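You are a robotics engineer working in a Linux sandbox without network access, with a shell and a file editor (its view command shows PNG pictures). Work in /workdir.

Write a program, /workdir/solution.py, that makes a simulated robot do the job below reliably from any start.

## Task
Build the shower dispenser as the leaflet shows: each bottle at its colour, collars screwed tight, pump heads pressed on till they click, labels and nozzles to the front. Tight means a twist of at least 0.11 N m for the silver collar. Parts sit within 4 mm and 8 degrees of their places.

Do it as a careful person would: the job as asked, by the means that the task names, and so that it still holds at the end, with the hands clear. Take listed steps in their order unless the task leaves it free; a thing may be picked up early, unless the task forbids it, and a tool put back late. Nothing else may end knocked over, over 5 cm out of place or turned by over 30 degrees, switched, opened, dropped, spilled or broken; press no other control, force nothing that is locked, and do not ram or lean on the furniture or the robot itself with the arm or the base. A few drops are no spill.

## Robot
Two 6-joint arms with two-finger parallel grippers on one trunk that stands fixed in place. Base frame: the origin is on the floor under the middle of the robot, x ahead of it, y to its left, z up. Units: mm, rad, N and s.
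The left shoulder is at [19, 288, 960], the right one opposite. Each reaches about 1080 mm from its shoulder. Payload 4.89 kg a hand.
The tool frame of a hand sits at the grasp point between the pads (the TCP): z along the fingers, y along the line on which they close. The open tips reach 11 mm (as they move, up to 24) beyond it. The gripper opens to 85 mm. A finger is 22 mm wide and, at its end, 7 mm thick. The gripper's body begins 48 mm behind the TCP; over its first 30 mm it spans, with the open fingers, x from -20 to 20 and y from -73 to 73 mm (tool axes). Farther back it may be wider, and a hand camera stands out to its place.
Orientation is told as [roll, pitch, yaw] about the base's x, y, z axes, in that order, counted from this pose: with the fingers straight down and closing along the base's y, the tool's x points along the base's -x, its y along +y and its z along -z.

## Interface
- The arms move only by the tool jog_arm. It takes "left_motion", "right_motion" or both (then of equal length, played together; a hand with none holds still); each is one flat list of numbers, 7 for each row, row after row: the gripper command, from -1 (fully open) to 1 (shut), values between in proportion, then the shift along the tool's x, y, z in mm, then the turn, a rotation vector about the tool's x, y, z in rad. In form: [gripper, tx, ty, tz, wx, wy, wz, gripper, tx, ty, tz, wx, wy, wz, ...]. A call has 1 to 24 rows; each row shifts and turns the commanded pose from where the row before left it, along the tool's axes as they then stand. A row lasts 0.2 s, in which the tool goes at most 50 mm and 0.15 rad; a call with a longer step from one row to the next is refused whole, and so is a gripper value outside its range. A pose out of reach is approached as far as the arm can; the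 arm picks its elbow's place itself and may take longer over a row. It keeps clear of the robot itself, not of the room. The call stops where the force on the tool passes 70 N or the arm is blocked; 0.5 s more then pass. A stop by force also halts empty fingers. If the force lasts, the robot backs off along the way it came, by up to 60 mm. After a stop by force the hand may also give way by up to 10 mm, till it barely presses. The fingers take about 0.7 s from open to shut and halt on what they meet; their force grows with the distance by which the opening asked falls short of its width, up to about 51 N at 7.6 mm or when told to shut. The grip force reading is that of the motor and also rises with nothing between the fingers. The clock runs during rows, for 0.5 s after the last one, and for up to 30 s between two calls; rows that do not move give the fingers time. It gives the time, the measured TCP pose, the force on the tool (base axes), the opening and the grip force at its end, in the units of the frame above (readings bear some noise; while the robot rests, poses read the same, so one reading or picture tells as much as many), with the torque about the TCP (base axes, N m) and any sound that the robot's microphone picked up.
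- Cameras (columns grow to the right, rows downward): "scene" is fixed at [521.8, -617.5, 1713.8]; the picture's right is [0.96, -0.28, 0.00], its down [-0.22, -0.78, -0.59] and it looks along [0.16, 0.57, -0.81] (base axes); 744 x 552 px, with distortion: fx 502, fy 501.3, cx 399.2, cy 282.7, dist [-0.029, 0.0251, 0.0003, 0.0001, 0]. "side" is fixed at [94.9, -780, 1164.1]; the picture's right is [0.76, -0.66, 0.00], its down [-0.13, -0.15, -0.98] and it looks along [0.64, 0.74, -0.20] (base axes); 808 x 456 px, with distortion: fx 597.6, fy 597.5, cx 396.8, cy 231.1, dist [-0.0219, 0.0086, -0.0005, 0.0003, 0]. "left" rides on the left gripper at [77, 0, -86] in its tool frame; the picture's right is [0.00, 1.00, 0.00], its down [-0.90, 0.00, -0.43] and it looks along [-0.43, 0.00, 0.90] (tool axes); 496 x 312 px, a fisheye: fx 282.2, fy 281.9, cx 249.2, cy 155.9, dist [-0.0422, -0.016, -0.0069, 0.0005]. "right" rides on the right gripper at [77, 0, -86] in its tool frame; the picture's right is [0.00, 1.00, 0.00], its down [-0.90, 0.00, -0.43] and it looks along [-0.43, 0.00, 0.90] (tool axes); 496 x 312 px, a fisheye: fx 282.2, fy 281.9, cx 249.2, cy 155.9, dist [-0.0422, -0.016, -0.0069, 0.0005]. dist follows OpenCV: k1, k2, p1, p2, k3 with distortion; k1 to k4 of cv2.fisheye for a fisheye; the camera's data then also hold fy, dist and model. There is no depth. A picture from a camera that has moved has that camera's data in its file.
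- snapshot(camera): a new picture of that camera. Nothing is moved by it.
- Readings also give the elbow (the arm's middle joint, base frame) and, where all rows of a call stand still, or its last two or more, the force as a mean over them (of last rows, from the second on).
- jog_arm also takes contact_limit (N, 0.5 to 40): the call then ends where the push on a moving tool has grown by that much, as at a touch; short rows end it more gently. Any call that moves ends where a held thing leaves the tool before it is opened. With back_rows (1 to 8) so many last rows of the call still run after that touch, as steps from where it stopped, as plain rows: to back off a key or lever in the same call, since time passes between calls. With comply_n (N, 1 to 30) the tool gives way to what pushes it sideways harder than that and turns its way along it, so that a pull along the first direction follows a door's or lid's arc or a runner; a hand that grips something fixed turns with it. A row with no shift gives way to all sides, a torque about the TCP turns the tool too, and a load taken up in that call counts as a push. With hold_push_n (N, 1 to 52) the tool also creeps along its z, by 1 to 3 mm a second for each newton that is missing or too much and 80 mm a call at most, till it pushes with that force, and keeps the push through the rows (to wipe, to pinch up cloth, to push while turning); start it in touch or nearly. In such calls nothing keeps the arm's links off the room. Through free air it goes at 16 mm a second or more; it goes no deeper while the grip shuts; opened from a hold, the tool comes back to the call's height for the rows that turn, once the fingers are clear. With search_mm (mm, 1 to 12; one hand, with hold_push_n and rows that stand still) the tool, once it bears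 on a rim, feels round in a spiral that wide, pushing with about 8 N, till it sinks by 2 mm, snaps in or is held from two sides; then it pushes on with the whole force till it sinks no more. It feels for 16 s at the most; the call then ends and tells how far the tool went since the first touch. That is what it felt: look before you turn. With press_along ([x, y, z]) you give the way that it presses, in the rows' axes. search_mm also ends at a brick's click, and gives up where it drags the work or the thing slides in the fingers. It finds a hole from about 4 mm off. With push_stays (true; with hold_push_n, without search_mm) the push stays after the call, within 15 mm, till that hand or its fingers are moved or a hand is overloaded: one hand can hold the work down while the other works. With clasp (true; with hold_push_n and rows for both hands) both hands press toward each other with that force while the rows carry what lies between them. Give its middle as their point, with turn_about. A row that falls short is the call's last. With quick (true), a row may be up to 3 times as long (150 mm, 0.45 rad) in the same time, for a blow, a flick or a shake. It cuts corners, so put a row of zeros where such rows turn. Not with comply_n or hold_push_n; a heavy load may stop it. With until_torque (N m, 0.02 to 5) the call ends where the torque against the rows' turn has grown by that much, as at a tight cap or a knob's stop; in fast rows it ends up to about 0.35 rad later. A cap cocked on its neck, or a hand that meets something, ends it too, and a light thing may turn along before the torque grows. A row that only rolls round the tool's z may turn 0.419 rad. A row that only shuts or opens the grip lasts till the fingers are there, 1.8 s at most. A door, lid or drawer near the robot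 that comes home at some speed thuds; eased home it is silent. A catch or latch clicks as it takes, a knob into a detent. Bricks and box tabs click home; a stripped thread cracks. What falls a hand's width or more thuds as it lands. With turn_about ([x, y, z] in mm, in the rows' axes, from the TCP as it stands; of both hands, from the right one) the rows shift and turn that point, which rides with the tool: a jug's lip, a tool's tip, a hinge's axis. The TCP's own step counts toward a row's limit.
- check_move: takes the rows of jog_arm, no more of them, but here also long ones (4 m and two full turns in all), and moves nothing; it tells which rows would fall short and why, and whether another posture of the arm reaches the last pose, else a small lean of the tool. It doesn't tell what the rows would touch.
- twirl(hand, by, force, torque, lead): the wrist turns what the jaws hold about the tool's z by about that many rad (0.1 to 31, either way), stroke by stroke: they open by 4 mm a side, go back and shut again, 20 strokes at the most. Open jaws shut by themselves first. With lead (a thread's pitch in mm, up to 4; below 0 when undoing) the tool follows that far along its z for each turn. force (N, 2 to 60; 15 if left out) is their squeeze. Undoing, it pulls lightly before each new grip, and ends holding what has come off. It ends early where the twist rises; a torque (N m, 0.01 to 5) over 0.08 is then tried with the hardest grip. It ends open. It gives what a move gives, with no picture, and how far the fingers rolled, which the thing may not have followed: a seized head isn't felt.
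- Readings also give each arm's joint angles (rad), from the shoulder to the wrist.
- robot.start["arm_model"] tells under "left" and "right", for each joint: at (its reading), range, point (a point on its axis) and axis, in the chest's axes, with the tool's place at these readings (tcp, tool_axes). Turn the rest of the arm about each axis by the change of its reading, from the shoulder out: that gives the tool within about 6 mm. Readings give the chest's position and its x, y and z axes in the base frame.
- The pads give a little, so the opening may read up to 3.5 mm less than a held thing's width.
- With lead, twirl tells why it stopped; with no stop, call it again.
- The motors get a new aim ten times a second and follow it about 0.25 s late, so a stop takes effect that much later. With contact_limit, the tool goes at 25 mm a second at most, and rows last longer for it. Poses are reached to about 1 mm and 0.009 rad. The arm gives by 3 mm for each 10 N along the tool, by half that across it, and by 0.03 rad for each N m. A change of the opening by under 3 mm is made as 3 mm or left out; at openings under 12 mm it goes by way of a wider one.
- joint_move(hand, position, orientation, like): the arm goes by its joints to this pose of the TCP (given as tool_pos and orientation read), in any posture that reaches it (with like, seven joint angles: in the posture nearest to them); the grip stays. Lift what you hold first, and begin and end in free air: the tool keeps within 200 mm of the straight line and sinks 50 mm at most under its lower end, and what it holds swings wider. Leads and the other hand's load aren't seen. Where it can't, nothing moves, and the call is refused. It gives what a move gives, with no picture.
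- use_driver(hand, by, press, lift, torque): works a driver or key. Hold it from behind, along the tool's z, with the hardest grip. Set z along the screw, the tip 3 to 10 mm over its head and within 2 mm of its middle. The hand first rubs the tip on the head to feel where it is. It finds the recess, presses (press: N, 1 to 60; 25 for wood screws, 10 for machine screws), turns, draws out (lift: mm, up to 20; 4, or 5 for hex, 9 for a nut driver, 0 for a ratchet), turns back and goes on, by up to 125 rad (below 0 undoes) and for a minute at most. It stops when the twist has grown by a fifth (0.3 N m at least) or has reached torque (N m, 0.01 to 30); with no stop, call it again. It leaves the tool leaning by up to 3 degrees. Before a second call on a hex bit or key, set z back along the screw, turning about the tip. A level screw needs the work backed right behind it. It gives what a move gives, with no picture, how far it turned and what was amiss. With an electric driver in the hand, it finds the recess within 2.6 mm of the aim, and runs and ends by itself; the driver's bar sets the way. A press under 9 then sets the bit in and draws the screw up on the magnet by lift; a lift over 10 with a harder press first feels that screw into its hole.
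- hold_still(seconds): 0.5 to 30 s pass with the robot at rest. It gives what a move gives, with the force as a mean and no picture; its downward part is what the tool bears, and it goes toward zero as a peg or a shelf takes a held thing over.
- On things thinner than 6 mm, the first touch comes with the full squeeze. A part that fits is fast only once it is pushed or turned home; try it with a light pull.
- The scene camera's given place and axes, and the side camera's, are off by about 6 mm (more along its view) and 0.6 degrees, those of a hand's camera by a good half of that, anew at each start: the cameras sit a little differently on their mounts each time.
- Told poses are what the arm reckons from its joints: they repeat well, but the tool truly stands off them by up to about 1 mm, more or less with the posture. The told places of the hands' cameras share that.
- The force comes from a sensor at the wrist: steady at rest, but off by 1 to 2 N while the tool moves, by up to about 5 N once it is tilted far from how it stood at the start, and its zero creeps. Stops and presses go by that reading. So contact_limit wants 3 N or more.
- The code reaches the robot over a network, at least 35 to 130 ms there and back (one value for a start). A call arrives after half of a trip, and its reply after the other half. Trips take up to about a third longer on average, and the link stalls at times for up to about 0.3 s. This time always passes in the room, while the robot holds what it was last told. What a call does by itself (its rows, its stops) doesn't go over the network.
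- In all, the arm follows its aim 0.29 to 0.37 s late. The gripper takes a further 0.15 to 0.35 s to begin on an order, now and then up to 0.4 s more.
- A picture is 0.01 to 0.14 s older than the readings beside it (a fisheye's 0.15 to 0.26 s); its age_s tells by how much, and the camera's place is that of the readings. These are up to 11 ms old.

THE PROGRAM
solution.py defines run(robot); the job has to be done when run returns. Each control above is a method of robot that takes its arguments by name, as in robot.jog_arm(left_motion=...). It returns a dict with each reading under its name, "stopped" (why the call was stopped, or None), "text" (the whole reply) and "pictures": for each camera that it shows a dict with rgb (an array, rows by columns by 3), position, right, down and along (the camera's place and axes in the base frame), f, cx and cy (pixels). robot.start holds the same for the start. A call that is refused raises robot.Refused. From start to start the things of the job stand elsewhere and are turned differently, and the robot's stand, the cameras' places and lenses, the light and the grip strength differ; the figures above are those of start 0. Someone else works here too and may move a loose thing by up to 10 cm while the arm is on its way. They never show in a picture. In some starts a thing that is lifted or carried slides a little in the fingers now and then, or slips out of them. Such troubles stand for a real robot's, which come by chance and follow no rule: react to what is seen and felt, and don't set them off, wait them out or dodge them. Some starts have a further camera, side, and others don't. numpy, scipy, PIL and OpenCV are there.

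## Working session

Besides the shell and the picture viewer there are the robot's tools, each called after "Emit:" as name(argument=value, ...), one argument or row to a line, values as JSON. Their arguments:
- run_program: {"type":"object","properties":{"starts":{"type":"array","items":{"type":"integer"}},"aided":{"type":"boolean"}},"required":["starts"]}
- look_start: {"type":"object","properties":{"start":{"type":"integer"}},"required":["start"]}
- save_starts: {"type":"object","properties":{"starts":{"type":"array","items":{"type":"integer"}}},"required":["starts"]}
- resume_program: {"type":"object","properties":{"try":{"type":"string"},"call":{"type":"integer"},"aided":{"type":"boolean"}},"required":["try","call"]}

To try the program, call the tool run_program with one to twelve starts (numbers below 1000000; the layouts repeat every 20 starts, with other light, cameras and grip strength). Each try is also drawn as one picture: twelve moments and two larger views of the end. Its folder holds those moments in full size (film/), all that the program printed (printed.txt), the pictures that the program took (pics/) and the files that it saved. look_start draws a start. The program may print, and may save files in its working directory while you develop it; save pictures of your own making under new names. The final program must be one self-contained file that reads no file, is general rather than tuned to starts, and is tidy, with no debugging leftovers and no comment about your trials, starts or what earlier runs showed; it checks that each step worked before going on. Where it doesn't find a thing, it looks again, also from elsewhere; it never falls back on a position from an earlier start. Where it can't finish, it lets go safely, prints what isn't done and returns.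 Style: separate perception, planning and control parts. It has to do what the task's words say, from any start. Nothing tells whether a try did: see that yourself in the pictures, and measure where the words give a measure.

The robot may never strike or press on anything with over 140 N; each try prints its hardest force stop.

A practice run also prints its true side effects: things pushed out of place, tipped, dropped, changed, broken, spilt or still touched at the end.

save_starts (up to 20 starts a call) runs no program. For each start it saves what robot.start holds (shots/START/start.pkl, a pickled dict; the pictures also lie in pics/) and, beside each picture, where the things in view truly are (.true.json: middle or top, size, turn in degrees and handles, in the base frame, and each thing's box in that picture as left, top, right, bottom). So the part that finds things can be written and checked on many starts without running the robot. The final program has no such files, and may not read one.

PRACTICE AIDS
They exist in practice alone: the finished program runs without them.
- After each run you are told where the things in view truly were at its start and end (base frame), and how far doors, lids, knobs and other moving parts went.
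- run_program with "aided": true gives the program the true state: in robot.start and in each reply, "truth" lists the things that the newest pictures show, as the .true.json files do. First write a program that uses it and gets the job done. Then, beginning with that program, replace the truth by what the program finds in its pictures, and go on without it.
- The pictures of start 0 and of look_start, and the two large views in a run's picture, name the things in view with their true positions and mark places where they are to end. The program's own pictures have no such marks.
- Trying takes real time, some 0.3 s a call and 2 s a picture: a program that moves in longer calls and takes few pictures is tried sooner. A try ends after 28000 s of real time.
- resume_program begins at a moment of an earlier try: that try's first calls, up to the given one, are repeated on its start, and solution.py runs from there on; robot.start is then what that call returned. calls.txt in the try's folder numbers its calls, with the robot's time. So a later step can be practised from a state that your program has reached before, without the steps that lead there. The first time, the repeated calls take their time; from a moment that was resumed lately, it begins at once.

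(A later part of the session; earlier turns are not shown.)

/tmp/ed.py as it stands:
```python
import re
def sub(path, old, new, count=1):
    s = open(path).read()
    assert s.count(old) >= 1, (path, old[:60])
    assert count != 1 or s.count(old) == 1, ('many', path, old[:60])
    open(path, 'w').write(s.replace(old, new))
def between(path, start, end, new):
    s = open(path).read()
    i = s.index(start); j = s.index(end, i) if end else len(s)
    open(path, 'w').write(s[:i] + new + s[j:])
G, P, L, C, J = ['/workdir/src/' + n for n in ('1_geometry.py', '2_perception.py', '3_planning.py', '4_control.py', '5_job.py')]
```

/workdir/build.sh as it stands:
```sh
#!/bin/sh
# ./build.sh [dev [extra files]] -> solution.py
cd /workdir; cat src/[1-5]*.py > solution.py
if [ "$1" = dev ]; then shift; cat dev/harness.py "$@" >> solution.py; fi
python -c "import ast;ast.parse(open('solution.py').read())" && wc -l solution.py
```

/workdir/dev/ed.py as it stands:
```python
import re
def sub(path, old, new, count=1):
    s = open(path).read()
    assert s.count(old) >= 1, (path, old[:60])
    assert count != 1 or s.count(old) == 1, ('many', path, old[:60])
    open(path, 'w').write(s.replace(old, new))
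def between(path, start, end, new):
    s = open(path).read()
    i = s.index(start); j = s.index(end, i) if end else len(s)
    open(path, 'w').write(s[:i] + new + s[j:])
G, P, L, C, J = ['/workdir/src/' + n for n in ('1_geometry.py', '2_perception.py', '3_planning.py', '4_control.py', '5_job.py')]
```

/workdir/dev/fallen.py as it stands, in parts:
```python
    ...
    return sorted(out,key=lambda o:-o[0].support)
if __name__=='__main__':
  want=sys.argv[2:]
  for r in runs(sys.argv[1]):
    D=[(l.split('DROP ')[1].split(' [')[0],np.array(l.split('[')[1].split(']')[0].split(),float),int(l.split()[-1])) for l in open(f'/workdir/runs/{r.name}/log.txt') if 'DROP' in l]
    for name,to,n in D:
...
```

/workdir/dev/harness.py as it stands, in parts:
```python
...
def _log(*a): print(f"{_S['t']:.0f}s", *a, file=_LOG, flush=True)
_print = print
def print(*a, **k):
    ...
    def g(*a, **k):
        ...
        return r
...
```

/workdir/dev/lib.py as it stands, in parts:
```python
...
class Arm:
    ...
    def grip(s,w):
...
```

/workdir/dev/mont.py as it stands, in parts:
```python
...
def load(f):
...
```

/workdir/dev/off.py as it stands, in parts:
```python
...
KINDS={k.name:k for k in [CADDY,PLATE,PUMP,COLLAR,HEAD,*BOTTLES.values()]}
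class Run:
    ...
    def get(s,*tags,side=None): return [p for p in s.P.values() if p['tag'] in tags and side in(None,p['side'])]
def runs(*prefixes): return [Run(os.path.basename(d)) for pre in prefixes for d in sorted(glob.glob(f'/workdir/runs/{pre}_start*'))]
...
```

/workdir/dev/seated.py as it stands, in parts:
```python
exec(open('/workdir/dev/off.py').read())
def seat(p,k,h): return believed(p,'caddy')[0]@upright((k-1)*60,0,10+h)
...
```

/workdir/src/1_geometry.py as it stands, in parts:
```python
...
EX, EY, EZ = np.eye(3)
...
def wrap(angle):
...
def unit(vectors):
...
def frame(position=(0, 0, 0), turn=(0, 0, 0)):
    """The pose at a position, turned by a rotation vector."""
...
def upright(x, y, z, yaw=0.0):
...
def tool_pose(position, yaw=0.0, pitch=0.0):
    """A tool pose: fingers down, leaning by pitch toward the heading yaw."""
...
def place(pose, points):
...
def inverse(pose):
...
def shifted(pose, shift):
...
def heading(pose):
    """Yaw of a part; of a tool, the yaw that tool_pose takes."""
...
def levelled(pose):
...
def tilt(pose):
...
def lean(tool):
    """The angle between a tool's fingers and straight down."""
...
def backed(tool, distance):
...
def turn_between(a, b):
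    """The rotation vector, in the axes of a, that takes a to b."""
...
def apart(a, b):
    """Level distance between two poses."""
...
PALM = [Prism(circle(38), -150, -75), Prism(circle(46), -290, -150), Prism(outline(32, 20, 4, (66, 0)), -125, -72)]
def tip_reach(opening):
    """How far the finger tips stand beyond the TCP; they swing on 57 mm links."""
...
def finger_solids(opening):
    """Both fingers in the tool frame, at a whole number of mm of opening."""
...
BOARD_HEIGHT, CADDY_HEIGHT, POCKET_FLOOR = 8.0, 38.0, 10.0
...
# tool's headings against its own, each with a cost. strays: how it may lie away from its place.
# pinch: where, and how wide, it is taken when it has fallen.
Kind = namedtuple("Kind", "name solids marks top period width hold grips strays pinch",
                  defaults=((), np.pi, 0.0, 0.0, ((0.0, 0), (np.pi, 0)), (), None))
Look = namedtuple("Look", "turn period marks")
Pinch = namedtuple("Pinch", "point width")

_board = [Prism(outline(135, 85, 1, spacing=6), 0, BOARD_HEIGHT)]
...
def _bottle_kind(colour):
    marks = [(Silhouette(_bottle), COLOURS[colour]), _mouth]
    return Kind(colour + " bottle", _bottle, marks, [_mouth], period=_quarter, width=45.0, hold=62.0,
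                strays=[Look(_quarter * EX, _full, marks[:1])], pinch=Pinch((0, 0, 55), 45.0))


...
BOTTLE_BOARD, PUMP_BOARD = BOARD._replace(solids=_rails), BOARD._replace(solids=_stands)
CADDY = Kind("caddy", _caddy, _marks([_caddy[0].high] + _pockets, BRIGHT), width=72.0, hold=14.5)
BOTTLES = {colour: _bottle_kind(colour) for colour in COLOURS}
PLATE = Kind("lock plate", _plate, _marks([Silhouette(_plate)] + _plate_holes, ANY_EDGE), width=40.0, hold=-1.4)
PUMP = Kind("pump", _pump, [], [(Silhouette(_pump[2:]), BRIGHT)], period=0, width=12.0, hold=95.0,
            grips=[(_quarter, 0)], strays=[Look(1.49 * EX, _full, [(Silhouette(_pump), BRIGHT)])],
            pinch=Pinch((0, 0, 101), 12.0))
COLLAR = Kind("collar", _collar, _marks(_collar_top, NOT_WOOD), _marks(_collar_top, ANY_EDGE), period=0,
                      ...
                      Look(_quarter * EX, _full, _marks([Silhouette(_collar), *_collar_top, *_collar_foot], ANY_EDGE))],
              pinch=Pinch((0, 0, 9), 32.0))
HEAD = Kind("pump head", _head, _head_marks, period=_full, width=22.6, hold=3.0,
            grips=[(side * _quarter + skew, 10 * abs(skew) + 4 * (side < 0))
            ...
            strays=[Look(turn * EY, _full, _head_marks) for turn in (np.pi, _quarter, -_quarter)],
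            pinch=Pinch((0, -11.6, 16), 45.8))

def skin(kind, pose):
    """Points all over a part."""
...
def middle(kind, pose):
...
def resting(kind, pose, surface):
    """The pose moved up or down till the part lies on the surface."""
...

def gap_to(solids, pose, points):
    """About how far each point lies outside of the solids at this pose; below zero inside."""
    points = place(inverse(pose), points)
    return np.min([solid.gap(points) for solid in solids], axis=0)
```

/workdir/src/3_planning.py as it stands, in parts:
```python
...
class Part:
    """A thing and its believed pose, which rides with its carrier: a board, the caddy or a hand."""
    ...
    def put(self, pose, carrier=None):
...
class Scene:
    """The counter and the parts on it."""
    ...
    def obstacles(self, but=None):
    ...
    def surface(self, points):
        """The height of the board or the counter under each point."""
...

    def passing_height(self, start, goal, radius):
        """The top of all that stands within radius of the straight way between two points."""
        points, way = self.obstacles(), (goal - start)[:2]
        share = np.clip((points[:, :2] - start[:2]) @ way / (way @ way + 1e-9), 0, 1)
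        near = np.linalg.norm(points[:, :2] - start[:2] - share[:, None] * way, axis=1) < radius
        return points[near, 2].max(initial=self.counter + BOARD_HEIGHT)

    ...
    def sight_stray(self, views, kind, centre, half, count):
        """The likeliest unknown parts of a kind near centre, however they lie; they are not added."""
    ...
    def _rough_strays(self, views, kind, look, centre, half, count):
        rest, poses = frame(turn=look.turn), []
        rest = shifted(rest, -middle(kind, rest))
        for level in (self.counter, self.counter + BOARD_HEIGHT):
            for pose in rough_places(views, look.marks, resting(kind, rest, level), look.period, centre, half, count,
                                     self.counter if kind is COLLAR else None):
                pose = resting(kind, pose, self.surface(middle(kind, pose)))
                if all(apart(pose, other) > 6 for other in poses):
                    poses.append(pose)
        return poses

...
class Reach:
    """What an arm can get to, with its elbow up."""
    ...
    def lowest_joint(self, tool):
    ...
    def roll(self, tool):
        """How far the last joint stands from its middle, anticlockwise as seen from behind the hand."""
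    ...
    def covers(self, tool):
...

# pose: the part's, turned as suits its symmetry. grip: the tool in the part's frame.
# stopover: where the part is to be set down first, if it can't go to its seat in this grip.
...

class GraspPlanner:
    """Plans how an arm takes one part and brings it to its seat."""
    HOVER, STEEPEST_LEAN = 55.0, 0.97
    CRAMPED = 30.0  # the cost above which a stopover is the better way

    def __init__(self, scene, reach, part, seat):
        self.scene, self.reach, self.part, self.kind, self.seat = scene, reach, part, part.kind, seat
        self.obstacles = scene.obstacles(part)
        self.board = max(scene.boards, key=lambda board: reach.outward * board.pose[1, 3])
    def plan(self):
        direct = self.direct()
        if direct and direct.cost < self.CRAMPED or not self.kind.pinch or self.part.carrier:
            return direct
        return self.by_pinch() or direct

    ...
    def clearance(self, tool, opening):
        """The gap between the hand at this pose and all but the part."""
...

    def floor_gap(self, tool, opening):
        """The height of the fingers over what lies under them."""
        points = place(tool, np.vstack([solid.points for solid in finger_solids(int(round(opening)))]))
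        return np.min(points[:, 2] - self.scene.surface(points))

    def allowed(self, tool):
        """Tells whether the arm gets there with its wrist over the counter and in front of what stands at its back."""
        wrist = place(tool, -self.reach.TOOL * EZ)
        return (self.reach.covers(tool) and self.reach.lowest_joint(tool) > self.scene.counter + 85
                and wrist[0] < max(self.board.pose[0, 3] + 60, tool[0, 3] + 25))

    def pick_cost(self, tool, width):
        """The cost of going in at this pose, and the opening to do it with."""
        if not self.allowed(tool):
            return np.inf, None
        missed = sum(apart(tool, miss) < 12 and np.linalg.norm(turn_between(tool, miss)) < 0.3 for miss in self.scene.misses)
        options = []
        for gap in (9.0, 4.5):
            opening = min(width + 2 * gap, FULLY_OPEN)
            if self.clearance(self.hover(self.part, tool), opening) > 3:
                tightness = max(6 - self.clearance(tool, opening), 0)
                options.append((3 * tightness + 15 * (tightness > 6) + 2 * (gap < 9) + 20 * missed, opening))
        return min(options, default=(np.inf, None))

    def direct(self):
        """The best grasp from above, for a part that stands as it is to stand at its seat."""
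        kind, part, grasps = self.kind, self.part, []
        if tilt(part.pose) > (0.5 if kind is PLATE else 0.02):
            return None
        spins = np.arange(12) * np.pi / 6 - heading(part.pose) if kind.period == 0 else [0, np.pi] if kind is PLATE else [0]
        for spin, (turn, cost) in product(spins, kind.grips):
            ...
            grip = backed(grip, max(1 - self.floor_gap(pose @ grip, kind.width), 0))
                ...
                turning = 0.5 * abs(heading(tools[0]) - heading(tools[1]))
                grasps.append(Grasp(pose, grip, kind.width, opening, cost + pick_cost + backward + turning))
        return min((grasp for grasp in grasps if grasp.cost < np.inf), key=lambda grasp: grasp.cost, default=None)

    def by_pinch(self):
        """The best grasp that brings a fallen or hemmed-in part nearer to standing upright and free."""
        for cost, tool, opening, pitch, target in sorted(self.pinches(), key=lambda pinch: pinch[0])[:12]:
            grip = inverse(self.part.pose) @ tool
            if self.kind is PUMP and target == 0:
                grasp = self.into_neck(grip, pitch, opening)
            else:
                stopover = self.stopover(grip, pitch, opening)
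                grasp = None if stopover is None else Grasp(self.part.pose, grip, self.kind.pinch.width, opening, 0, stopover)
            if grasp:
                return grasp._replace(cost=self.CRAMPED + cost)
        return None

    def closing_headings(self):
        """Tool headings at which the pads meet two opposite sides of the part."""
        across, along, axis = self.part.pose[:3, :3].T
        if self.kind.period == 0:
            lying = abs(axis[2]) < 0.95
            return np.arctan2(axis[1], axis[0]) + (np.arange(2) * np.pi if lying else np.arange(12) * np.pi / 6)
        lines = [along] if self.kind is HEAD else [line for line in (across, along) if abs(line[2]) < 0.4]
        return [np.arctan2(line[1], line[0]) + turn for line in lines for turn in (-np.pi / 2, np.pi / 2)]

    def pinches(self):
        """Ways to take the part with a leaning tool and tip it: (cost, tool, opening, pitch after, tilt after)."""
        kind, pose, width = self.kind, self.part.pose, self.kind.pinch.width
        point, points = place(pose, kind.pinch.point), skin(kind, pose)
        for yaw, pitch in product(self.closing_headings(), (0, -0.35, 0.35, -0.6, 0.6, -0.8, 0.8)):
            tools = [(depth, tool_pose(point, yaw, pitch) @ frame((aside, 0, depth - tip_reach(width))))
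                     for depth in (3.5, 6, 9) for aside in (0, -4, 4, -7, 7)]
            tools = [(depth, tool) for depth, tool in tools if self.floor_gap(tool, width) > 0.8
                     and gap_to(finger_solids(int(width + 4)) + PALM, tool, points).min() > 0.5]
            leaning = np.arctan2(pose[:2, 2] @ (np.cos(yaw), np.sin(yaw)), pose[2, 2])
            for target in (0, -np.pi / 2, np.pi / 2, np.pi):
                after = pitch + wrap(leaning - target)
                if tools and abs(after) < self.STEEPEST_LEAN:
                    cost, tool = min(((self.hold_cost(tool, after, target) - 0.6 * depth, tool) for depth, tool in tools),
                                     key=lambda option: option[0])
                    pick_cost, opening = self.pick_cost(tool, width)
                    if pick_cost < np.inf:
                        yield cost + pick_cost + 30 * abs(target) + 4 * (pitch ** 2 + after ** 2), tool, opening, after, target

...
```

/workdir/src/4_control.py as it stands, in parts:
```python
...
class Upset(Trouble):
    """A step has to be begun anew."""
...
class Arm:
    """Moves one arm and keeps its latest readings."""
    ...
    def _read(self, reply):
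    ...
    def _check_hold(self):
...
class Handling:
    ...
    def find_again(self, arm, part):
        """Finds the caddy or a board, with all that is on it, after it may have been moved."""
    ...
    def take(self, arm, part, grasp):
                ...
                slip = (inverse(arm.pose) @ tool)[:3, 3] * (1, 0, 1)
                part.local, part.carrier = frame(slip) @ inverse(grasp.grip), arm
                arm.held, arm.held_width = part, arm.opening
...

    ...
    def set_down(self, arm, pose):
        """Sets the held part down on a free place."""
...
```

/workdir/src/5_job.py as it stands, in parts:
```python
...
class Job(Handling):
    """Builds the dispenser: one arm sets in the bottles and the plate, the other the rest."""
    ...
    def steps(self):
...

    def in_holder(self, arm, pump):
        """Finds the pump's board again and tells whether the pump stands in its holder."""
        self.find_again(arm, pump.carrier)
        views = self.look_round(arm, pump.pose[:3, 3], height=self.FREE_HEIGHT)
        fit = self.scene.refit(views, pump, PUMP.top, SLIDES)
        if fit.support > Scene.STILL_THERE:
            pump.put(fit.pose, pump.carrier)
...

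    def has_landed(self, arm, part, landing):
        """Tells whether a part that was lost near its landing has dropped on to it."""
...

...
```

```bash
cd /workdir && cat > /tmp/e.py <<'EOF'
exec(open('/workdir/dev/ed.py').read())
between(J, '    def in_holder(', '    def has_landed', '''    def in_holder(self, arm, pump):
        """Finds the pump's board again; tells whether the pump is worth another try in its holder."""
        self.find_again(arm, pump.carrier)
        return sum(apart(miss, pump.pose) < 6 for miss in self.scene.misses) < 2

''')
sub(G, '''# pinch: where, and how wide, it is taken when it has fallen.
Kind = namedtuple("Kind", "name solids marks top period width hold grips strays pinch",
                  defaults=((), np.pi, 0.0, 0.0, ((0.0, 0), (np.pi, 0)), (), None))
Look = namedtuple("Look", "turn period marks")
Pinch = namedtuple("Pinch", "point width")
''', '''# pinches: how it may be taken when it has fallen.
Kind = namedtuple("Kind", "name solids marks top period width hold grips strays pinches",
                  defaults=((), np.pi, 0.0, 0.0, ((0.0, 0), (np.pi, 0)), (), ()))
Look = namedtuple("Look", "turn period marks")
# lines: those of the part's axes on which the pads may close; without any, it is round there.
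Pinch = namedtuple("Pinch", "point width lines", defaults=[()])
''')
sub(G, "pinch=Pinch((0, 0, 55), 45.0))", "pinches=[Pinch((0, 0, 55), 45.0, (EX, EY))])")
sub(G, "pinch=Pinch((0, 0, 101), 12.0))", "pinches=[Pinch((0, 0, 101), 12.0)])")
sub(G, "pinch=Pinch((0, 0, 9), 32.0))", "pinches=[Pinch((0, 0, 9), 32.0)])")
sub(G, "pinch=Pinch((0, -11.6, 16), 45.8))", "pinches=[Pinch((0, 0, 11), 22.6), Pinch((0, -11.6, 16), 45.8, (EY,))])")
sub(G, '''def gap_to(''', '''def squeezed(pinch, held):
    """A part's pose in the tool frame once the pads have turned it square to them."""
    closing = held[1, :3]
    lines = [side * line for line in pinch.lines for side in (1, -1)] or [unit(closing * (1, 1, 0))]
    line = max(lines, key=lambda line: line @ closing)
    turn = unit(np.cross(line, closing)) * np.arccos(min(line @ closing, 1))
    return held @ frame(pinch.point, turn) @ frame(np.negative(pinch.point))


def gap_to(''')
sub(L, '''    def passing_height(''', '''    def in_work_area(self, point):
        """Tells whether a point lies over the strip of the counter on which the boards stand."""
        first, second = (board.pose[:3, 3] for board in self.boards)
        return abs(np.cross(unit(first - second), point - first)[2]) < 140

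    def passing_height(''')
sub(L, '''                if all(apart(pose, other) > 6 for other in poses):''', '''                if self.in_work_area(middle(kind, pose)) and all(apart(pose, other) > 6 for other in poses):''')
between(L, "# pose: the part's, turned as suits", "class GraspPlanner", '''# pose: the part's, turned as suits its symmetry. grip: the tool in the part's frame. held: the part in
# the tool's frame, once it is gripped. stopover: where it is to be set down first, if it can't go
# to its seat in this grip.
Grasp = namedtuple("Grasp", "pose grip held width opening cost stopover", defaults=[None])


''')
sub(L, "or not self.kind.pinch or self.part.carrier", "or not self.kind.pinches or self.part.carrier")
between(L, "    def floor_gap(", "    def pick_cost(", '''    def floor_gap(self, tool, opening):
        """The height of the hand over what lies under it; its body counts as a little lower than it is."""
        fingers, palm = (place(tool, np.vstack([solid.points for solid in solids]))
                         for solids in (finger_solids(int(round(opening))), PALM))
        points = np.vstack([fingers, palm[::4] - 7 * EZ])
        return np.min(points[:, 2] - self.scene.surface(points))

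    def allowed(self, tool):
        """Tells whether the arm gets there with its wrist up, and away from what stands behind and beside the work."""
        wrist, boards = place(tool, -self.reach.TOOL * EZ), np.array([board.pose[:2, 3] for board in self.scene.boards])
        near, far = np.minimum(boards.min(0) - (0, 150), tool[:2, 3]), np.maximum(boards.max(0) + (40, 150), tool[:2, 3])
        inside = wrist[0] < far[0] + 25 and (near[1] - 25 < wrist[1] < far[1] + 25 or wrist[0] < near[0] - 130)
        return inside and self.reach.covers(tool) and self.reach.lowest_joint(tool) > self.scene.counter + 85

''')
sub(L, "grasps.append(Grasp(pose, grip, kind.width, opening, cost + pick_cost + backward + turning))",
       "grasps.append(Grasp(pose, grip, inverse(grip), kind.width, opening, cost + pick_cost + backward + turning))")
between(L, "    def by_pinch(", None, '''    def by_pinch(self):
        """The best grasp that brings a fallen or hemmed-in part nearer to standing upright and free."""
        options = [option for pinch in self.kind.pinches for option in self.tippings(pinch)]
        for grasp, pitch, target in sorted(options, key=lambda option: option[0].cost)[:24]:
            planned = self.into_neck(grasp) if self.kind is PUMP and target == 0 else self.stop_over(grasp, pitch)
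            if planned:
                return planned
        return None

    def closing_headings(self, pinch):
        """Tool headings at which the pads meet two opposite sides of the part."""
        axis = self.part.pose[:3, 2]
        if not pinch.lines:
            return np.arctan2(axis[1], axis[0]) + np.arange(0, 2 * np.pi, np.pi if abs(axis[2]) < 0.85 else np.pi / 6)
        lines = [self.part.pose[:3, :3] @ line for line in pinch.lines]
        return [np.arctan2(line[1], line[0]) + turn for line in lines if abs(line[2]) < 0.72 for turn in (-np.pi / 2, np.pi / 2)]

    def holds(self, pinch, yaw, pitch):
        """Tool poses at which the pads cover the pinch point, each with a cost for how barely they do."""
        aimed, points = tool_pose(place(self.part.pose, pinch.point), yaw, pitch), skin(self.kind, self.part.pose)
        for depth, aside in product((9, 6, 3.5, 2), (0, -4, 4, -7, 7, -9, 9)):
            tool = aimed @ frame((aside, 0, depth - tip_reach(pinch.width)))
            if self.floor_gap(tool, pinch.width) > 0.8 and gap_to(finger_solids(int(pinch.width + 14)) + PALM, tool, points).min() > 0.5:
                yield 16 / min(depth, 11 - abs(aside)) + 0.1 * abs(aside), tool

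    def tippings(self, pinch):
        """Ways to take the part with a leaning tool and tip it: the grasp, the tool's pitch after, the part's tilt after."""
        pose = self.part.pose
        for yaw, pitch in product(self.closing_headings(pinch), (0, -0.35, 0.35, -0.62, 0.62, -0.8, 0.8, -0.95, 0.95)):
            leaning = np.arctan2(pose[:2, 2] @ (np.cos(yaw), np.sin(yaw)), pose[2, 2])
            targets = [(target, pitch + wrap(leaning - target)) for target in (0, -np.pi / 2, np.pi / 2, np.pi)]
            targets = [(target, after) for target, after in targets if abs(after) < self.STEEPEST_LEAN]
            holds = list(self.holds(pinch, yaw, pitch))
            for target, after in targets * bool(holds):
                cost, tool = min(((cost + self.sag(tool, pinch, after, target), tool) for cost, tool in holds),
                                 key=lambda hold: hold[0])
                pick_cost, opening = self.pick_cost(tool, pinch.width)
                held = squeezed(pinch, inverse(tool) @ pose)
                cost += pick_cost + 30 * abs(target) + 4 * (pitch ** 2 + after ** 2)
                if cost < np.inf:
                    cost += self.CRAMPED + 25 * np.linalg.norm(turn_between(tool @ held, pose))
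                    yield Grasp(pose, inverse(pose) @ tool, held, pinch.width, opening, cost), after, target

    def sag(self, tool, pinch, pitch, target):
        """Tells against a hold that leaves the fingers lower than the part once it is tipped."""
        if self.kind is PUMP and target == 0:
            return 0.0
        tipped = tool_pose((0, 0, 0), 0, pitch)
        tips = place(tipped, finger_solids(int(pinch.width))[0].points)[:, 2].min()
        return 2 * max(skin(self.kind, tipped @ inverse(tool) @ self.part.pose)[:, 2].min() + 1 - tips, 0)

    def into_neck(self, grasp):
        """Turns a pump's frame about its axis so that the leaning hand has room at the seat, with its camera on top."""
        def cost(spin):
            tool = self.seat @ spin @ inverse(grasp.held)
            fits = self.allowed(tool) and self.reach.covers(shifted(tool, 105 * EZ)) and tool[2, 0] > -0.1
            room = min(self.clearance(backed(tool, 4), grasp.opening), 4) if fits else -np.inf
            return -room - tool[0, 2] if room > 1 else np.inf

        spin = min((upright(0, 0, 0, k * np.pi / 12) for k in range(24)), key=cost)
        if cost(spin) == np.inf:
            return None
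        return grasp._replace(pose=grasp.pose @ inverse(spin), grip=spin @ grasp.grip, held=grasp.held @ inverse(spin))

    def stop_over(self, grasp, pitch):
        """Adds the freest place on the arm's board to a grasp; a part that lies there has its top toward the robot."""
        spots = []
        for x, y in product(range(-100, 101, 20), range(-60, 41, 20)):
            spot = place(self.board.pose, (x, y, BOARD_HEIGHT))
            room = np.linalg.norm(self.obstacles[:, :2] - spot[:2], axis=1).min()
            spots.append((0.05 * abs(x) + 0.1 * abs(y + 25) - min(room, 50), spot))
        best, lowest = None, np.inf
        for (cost, spot), yaw in product(sorted(spots, key=lambda entry: entry[0])[:16], np.arange(-8, 8) * np.pi / 8):
            pose = tool_pose((0, 0, 0), yaw, pitch) @ grasp.held
            pose = resting(self.kind, shifted(pose, spot - middle(self.kind, pose)), spot[2])
            tool = pose @ inverse(grasp.held)
            cost += 25 * pose[0, 2] - 10 * tool[0, 2] + 2 * abs(self.reach.roll(tool))
            on_board = np.mean(self.scene.surface(skin(self.kind, pose)) > self.scene.counter) > 0.9
            if cost < lowest and on_board and self.allowed(tool) and self.floor_gap(tool, grasp.width) > -6:
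                room = min(self.clearance(tool, grasp.opening), gap_to(self.kind.solids, pose, self.obstacles).min())
                if room > 3 and cost + max(12 - room, 0) < lowest:
                    best, lowest = grasp._replace(stopover=pose), cost + max(12 - room, 0)
        return best
''')
sub(C, "frame(slip) @ inverse(grasp.grip), arm", "frame(slip) @ grasp.held, arm")
EOF
python /tmp/e.py && ./build.sh dev && cat > dev/plan.py <<'EOF'
exec(open('/workdir/dev/off.py').read())
start=pickle.load(open('/workdir/shots/7/start.pkl','rb'))
LAND={'pump':15.5,'collar':101,'pump head':128,'lock plate':85}
def scene_of(p):
    sc=Scene(); sc.counter=p['counter']; B=p['boards']; k=0 if B[0][1,3]>B[1][1,3] else 1
    sc.boards=[Part(BOTTLE_BOARD,B[0]),Part(PUMP_BOARD,B[1])]
    sc.parts=[Part(KINDS[n],T) for n,T,c in p['parts'] if c!='Arm']; sc.caddy=[q for q in sc.parts if q.kind is CADDY][0]; return sc
def chain(sc,reach,part,seat):
    s=''
    for _ in range(4):
        t0=time.time(); g=GraspPlanner(sc,reach,part,seat).plan()
        if not g: return s+'NONE'
        a=g.pose@g.grip; b=(seat if g.stopover is None else g.stopover)@inverse(g.held)
        s+=f"[c{g.cost:.0f} w{g.width:.0f} {np.degrees(heading(a)):.0f}/{np.degrees(lean(a)):.0f}>{np.degrees(heading(b)):.0f}/{np.degrees(lean(b)):.0f} {time.time()-t0:.0f}s"
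        if g.stopover is None: return s+' seat]'
        s+=f" t{np.degrees(tilt(g.stopover)):.0f}] "; T=g.stopover
        if tilt(T)<.05: T=levelled(T)
        elif part.kind is PUMP: 
            ax=np.arctan2(T[1,2],T[0,2]); m=middle(PUMP,T); T=upright(0,0,0,ax+np.pi/2)@frame(turn=1.49*EX); T=resting(PUMP,shifted(T,m-middle(PUMP,T)),sc.counter+8)
        part.put(T)
    return s+'LOOP'
if __name__=='__main__':
  cache=pickle.load(open('/tmp/strays.pkl','rb')) if os.path.exists('/tmp/strays.pkl') else {}
  for r in runs('010'):
    D=[(l.split('DROP ')[1].split(' [')[0],np.array(l.split('[')[1].split(']')[0].split(),float),int(l.split()[-1])) for l in open(f'/workdir/runs/{r.name}/log.txt') if 'DROP' in l]
    for name,to,n in D:
        if not any(name.endswith(w) for w in sys.argv[1:]): continue
        kind=KINDS[name]; sc=scene_of(r[n]); reach=Reach(start,r[n]['side'])
        if (r.name,n) not in cache: cache[r.name,n]=[q.pose for q in sc.sight_stray([r[n-k]['v'] for k in (0,1,2)],kind,to,(130,170),1)]
        for T in cache[r.name,n]:
            part=Part(kind,T); sc.parts.append(part)
            print(r.name[-2:],n,name[-6:],part.middle.round(),f't{np.degrees(tilt(part.pose)):.0f} ax{np.degrees(np.arctan2(part.pose[1,2],part.pose[0,2])):.0f}',chain(sc,reach,part,sc.caddy.pose@upright(0,0,10+LAND.get(name,0))),flush=True)
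  pickle.dump(cache,open('/tmp/strays.pkl','wb'))
EOF
rm -f /tmp/strays.pkl; timeout 570 python dev/plan.py collar head pump bottle plate | sed 's/  */ /g' | grep -v " t0 ax.*\[c[0-9] w[0-9]* [-0-9]*/0>[-0-9]*/0 0s seat\]$"
```

```text
1967 solution.py
46 23 plate [557. 177. 855.] t24 ax89 [c1 w40 -38/24>-91/0 0s seat]
46 28 bottle [620. 309. 871.] t90 ax9 [c88 w45 9/0>-158/0 0s t90] [c37 w45 -157/36>-0/54 0s t0] [c2 w45 -90/0>89/0 0s seat]
46 41 p head [546. -3. 848.] t178 ax-4 [c88 w23 26/46>-68/46 1s t90] [c48 w23 112/54>45/36 1s t0] [c25 w23 176/0>14/0 0s seat]
46 46 collar [ 491. -182. 849.] t97 ax-179 [c46 w32 -179/54>-0/42 0s t0] [c0 w32 -30/0>-1/0 0s seat]
46 51 pump [ 625. -184. 855.] t86 ax-27 [c89 w12 -27/36>135/32 1s t90] [c81 w12 -45/20>-22/15 1s t90] [c38 w12 -22/46>179/39 0s seat]
46 56 p head [546. -3. 848.] t178 ax-16 [c88 w23 -136/54>-135/36 1s t90] [c38 w23 45/36>-135/54 1s t0] [c13 w23 -152/0>28/0 0s seat]
46 66 pump [ 624. -184. 855.] t86 ax-27 [c84 w12 153/36>-22/32 0s t90] [c38 w12 -23/46>179/39 0s seat]
47 23 plate [543. 317. 853.] t9 ax-92 [c41 w40 23/9>89/0 0s seat]
47 28 bottle [549. 260. 873.] t84 ax92 [c57 w45 92/54>-0/30 0s t0] [c2 w45 -90/0>89/0 0s seat]
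47 33 bottle [625. 173. 868.] t80 ax75 [c37 w45 75/36>-0/44 0s t0] [c2 w45 -90/0>89/0 0s seat]
47 46 collar [512. -84. 845.] t10 ax19 [c33 w32 19/0>-90/10 1s t0] [c1 w32 -90/0>-1/0 0s seat]
47 51 pump [ 587. -202. 856.] t86 ax38 [c94 w12 -142/54>-90/51 1s t90] [c38 w12 -90/46>179/40 0s seat]
47 61 collar [ 511. -167. 849.] t156 ax-122 [c141 w32 -2/20>45/33 0s t180] [c87 w32 15/36>68/54 1s t90] [c86 w32 -112/46>22/44 0s t0] [c0 w32 30/0>-1/0 0s seat]
47 66 pump [ 587. -123. 848.] t92 ax55 [c130 w12 -125/46>-68/48 0s t90] [c38 w12 -68/46>179/40 0s seat]
47 71 p head [ 527. -150. 858.] t8 ax50 [c33 w23 -130/0>22/8 1s t0] [c8 w23 -151/0>14/0 0s seat]
47 76 collar [512. -82. 844.] t10 ax25 [c33 w32 25/0>68/10 1s t0] [c0 w32 30/0>-1/0 0s seat]
51 23 plate [529. 444. 837.] t2 ax-79 [c14 w40 -90/2>-90/0 0s seat]
51 33 bottle [539. 330. 871.] t83 ax-76 [c41 w45 -75/36>22/47 0s t0] [c2 w45 -67/0>90/0 0s seat]
51 42 collar [617. -79. 855.] t0 ax0 [c17 w32 30/0>0/0 0s seat]
51 47 pump [555. -29. 854.] t102 ax-117 [c80 w12 -117/0>-180/12 1s t90] [c47 w12 -0/36>-180/50 0s seat]
51 54 pump [555. -29. 852.] t101 ax-118 [c45 w12 62/46>180/55 0s seat]
52 23 plate [518. 246. 841.] t10 ax177 [c1 w40 -56/10>-90/0 0s seat]
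52 28 bottle [581. 269. 869.] t92 ax-22 [c80 w45 158/0>0/2 0s t90] [c37 w45 0/36>158/54 0s t0] [c10 w45 68/0>-90/0 0s seat]
52 41 p head [ 616. -143. 855.] t0 ax0 [c17 w23 13/0>-29/0 0s seat]
52 51 pump [ 702. -159. 856.] t82 ax128 [c56 w12 -52/36>179/46 0s seat]
52 62 pump [ 705. -163. 856.] t84 ax127 [c75 w12 -53/36>180/49 0s seat]
```

```bash
cd /workdir && cat > dev/droplab.py <<'EOF'

# ---------------- drop injection (practice only) ----------------
_D = {'rows': None, 'rng': None, 'seen': [], 'notes': [], 'dropped': False}
_CHANCE = {'bottle': .3, 'plate': .5, 'pump': .45, 'collar': .45, 'head': .5}
def print(*a, **k):
    if 'file' in k: _print(*a, **k)
    else: _log('PRINT', *a)
_bring = Job.bring
def _bring_drop(job, arm, part, fitting):
    if not any(f is fitting for f in _D['seen']):
        _D['seen'].append(fitting)
        if _D['rng'].random() < _CHANCE[part.kind.name.split()[-1]]: _D['rows'] = int(_D['rng'].integers(1, 30))
    try: return _bring(job, arm, part, fitting)
    finally: _D['rows'] = None
Job.bring = _bring_drop
_play = Arm.play
def _play_drop(arm, steps, **options):
    k = _D['rows']
    if arm.held and k is not None and not options:
        if len(steps) <= k: _D['rows'] -= len(steps)
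        else:
            _D['rows'] = None; _D['dropped'] = True
            if k > 20: _play(arm, steps[:k - 20]); steps, k = steps[k - 20:], 20
            wide = 1 - 2 * (arm.opening + 7) / 85
            rows = [(1, *s) for s in steps[:k]] + [(wide, *s) for s in (list(steps[k:k + 3]) + [np.zeros(6)] * 3)[:3]]
            arm._read(arm.robot.jog_arm(**{arm.side + '_motion': [float(v) for r in rows for v in r]}))
            _log('DROP', arm.held.kind.name, arm.held.pose[:3, 3], 'rows', k)
            arm._read(arm.robot.jog_arm(**{arm.side + '_motion': [1., 0, 0, 0, 0, 0, 0]}))
            arm._check_hold(); _log('DROP failed'); _D['dropped'] = False
            raise Upset('no drop')
    return _play(arm, steps, **options)
Arm.play = _play_drop
_build_in = Job.build_in
def _build_in_lab(job, arm, fitting):
    _D['dropped'] = False; t0 = _S['t']
    if any(b is None for b in fitting.below): return None
    try: part = _build_in(job, arm, fitting); res = 'ok'
    except Trouble as t:
        part, res = None, 'FAIL ' + str(t)[:40]
        if arm.held: job.set_down(arm, job.taken_from)
    if _D['dropped'] or part is None:
        _D['notes'].append(f"{fitting.kind.name.split()[-1]}@{t0:.0f}+{_S['t'] - t0:.0f} {res}"); _log('RESULT', _D['notes'][-1])
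    return part
Job.build_in = _build_in_lab
_top = Job.top_each_bottle
def _top_lab(job, *a):
    job.stacks = {k: s for k, s in job.stacks.items() if s and s[-1] is not None}
    _top(job, *a)
Job.top_each_bottle = _top_lab
_run2 = run
def run(robot):
    _D['rng'] = np.random.default_rng(int(abs(robot.start['left_tool_pos'][0]) * 10 + abs(robot.start['right_tool_pos'][1]) * 1e4) + _SEED)
    _run2(robot); _print('; '.join(_D['notes']))
_SEED = 0
EOF
./build.sh dev dev/droplab.py
```

```text
2021 solution.py
```

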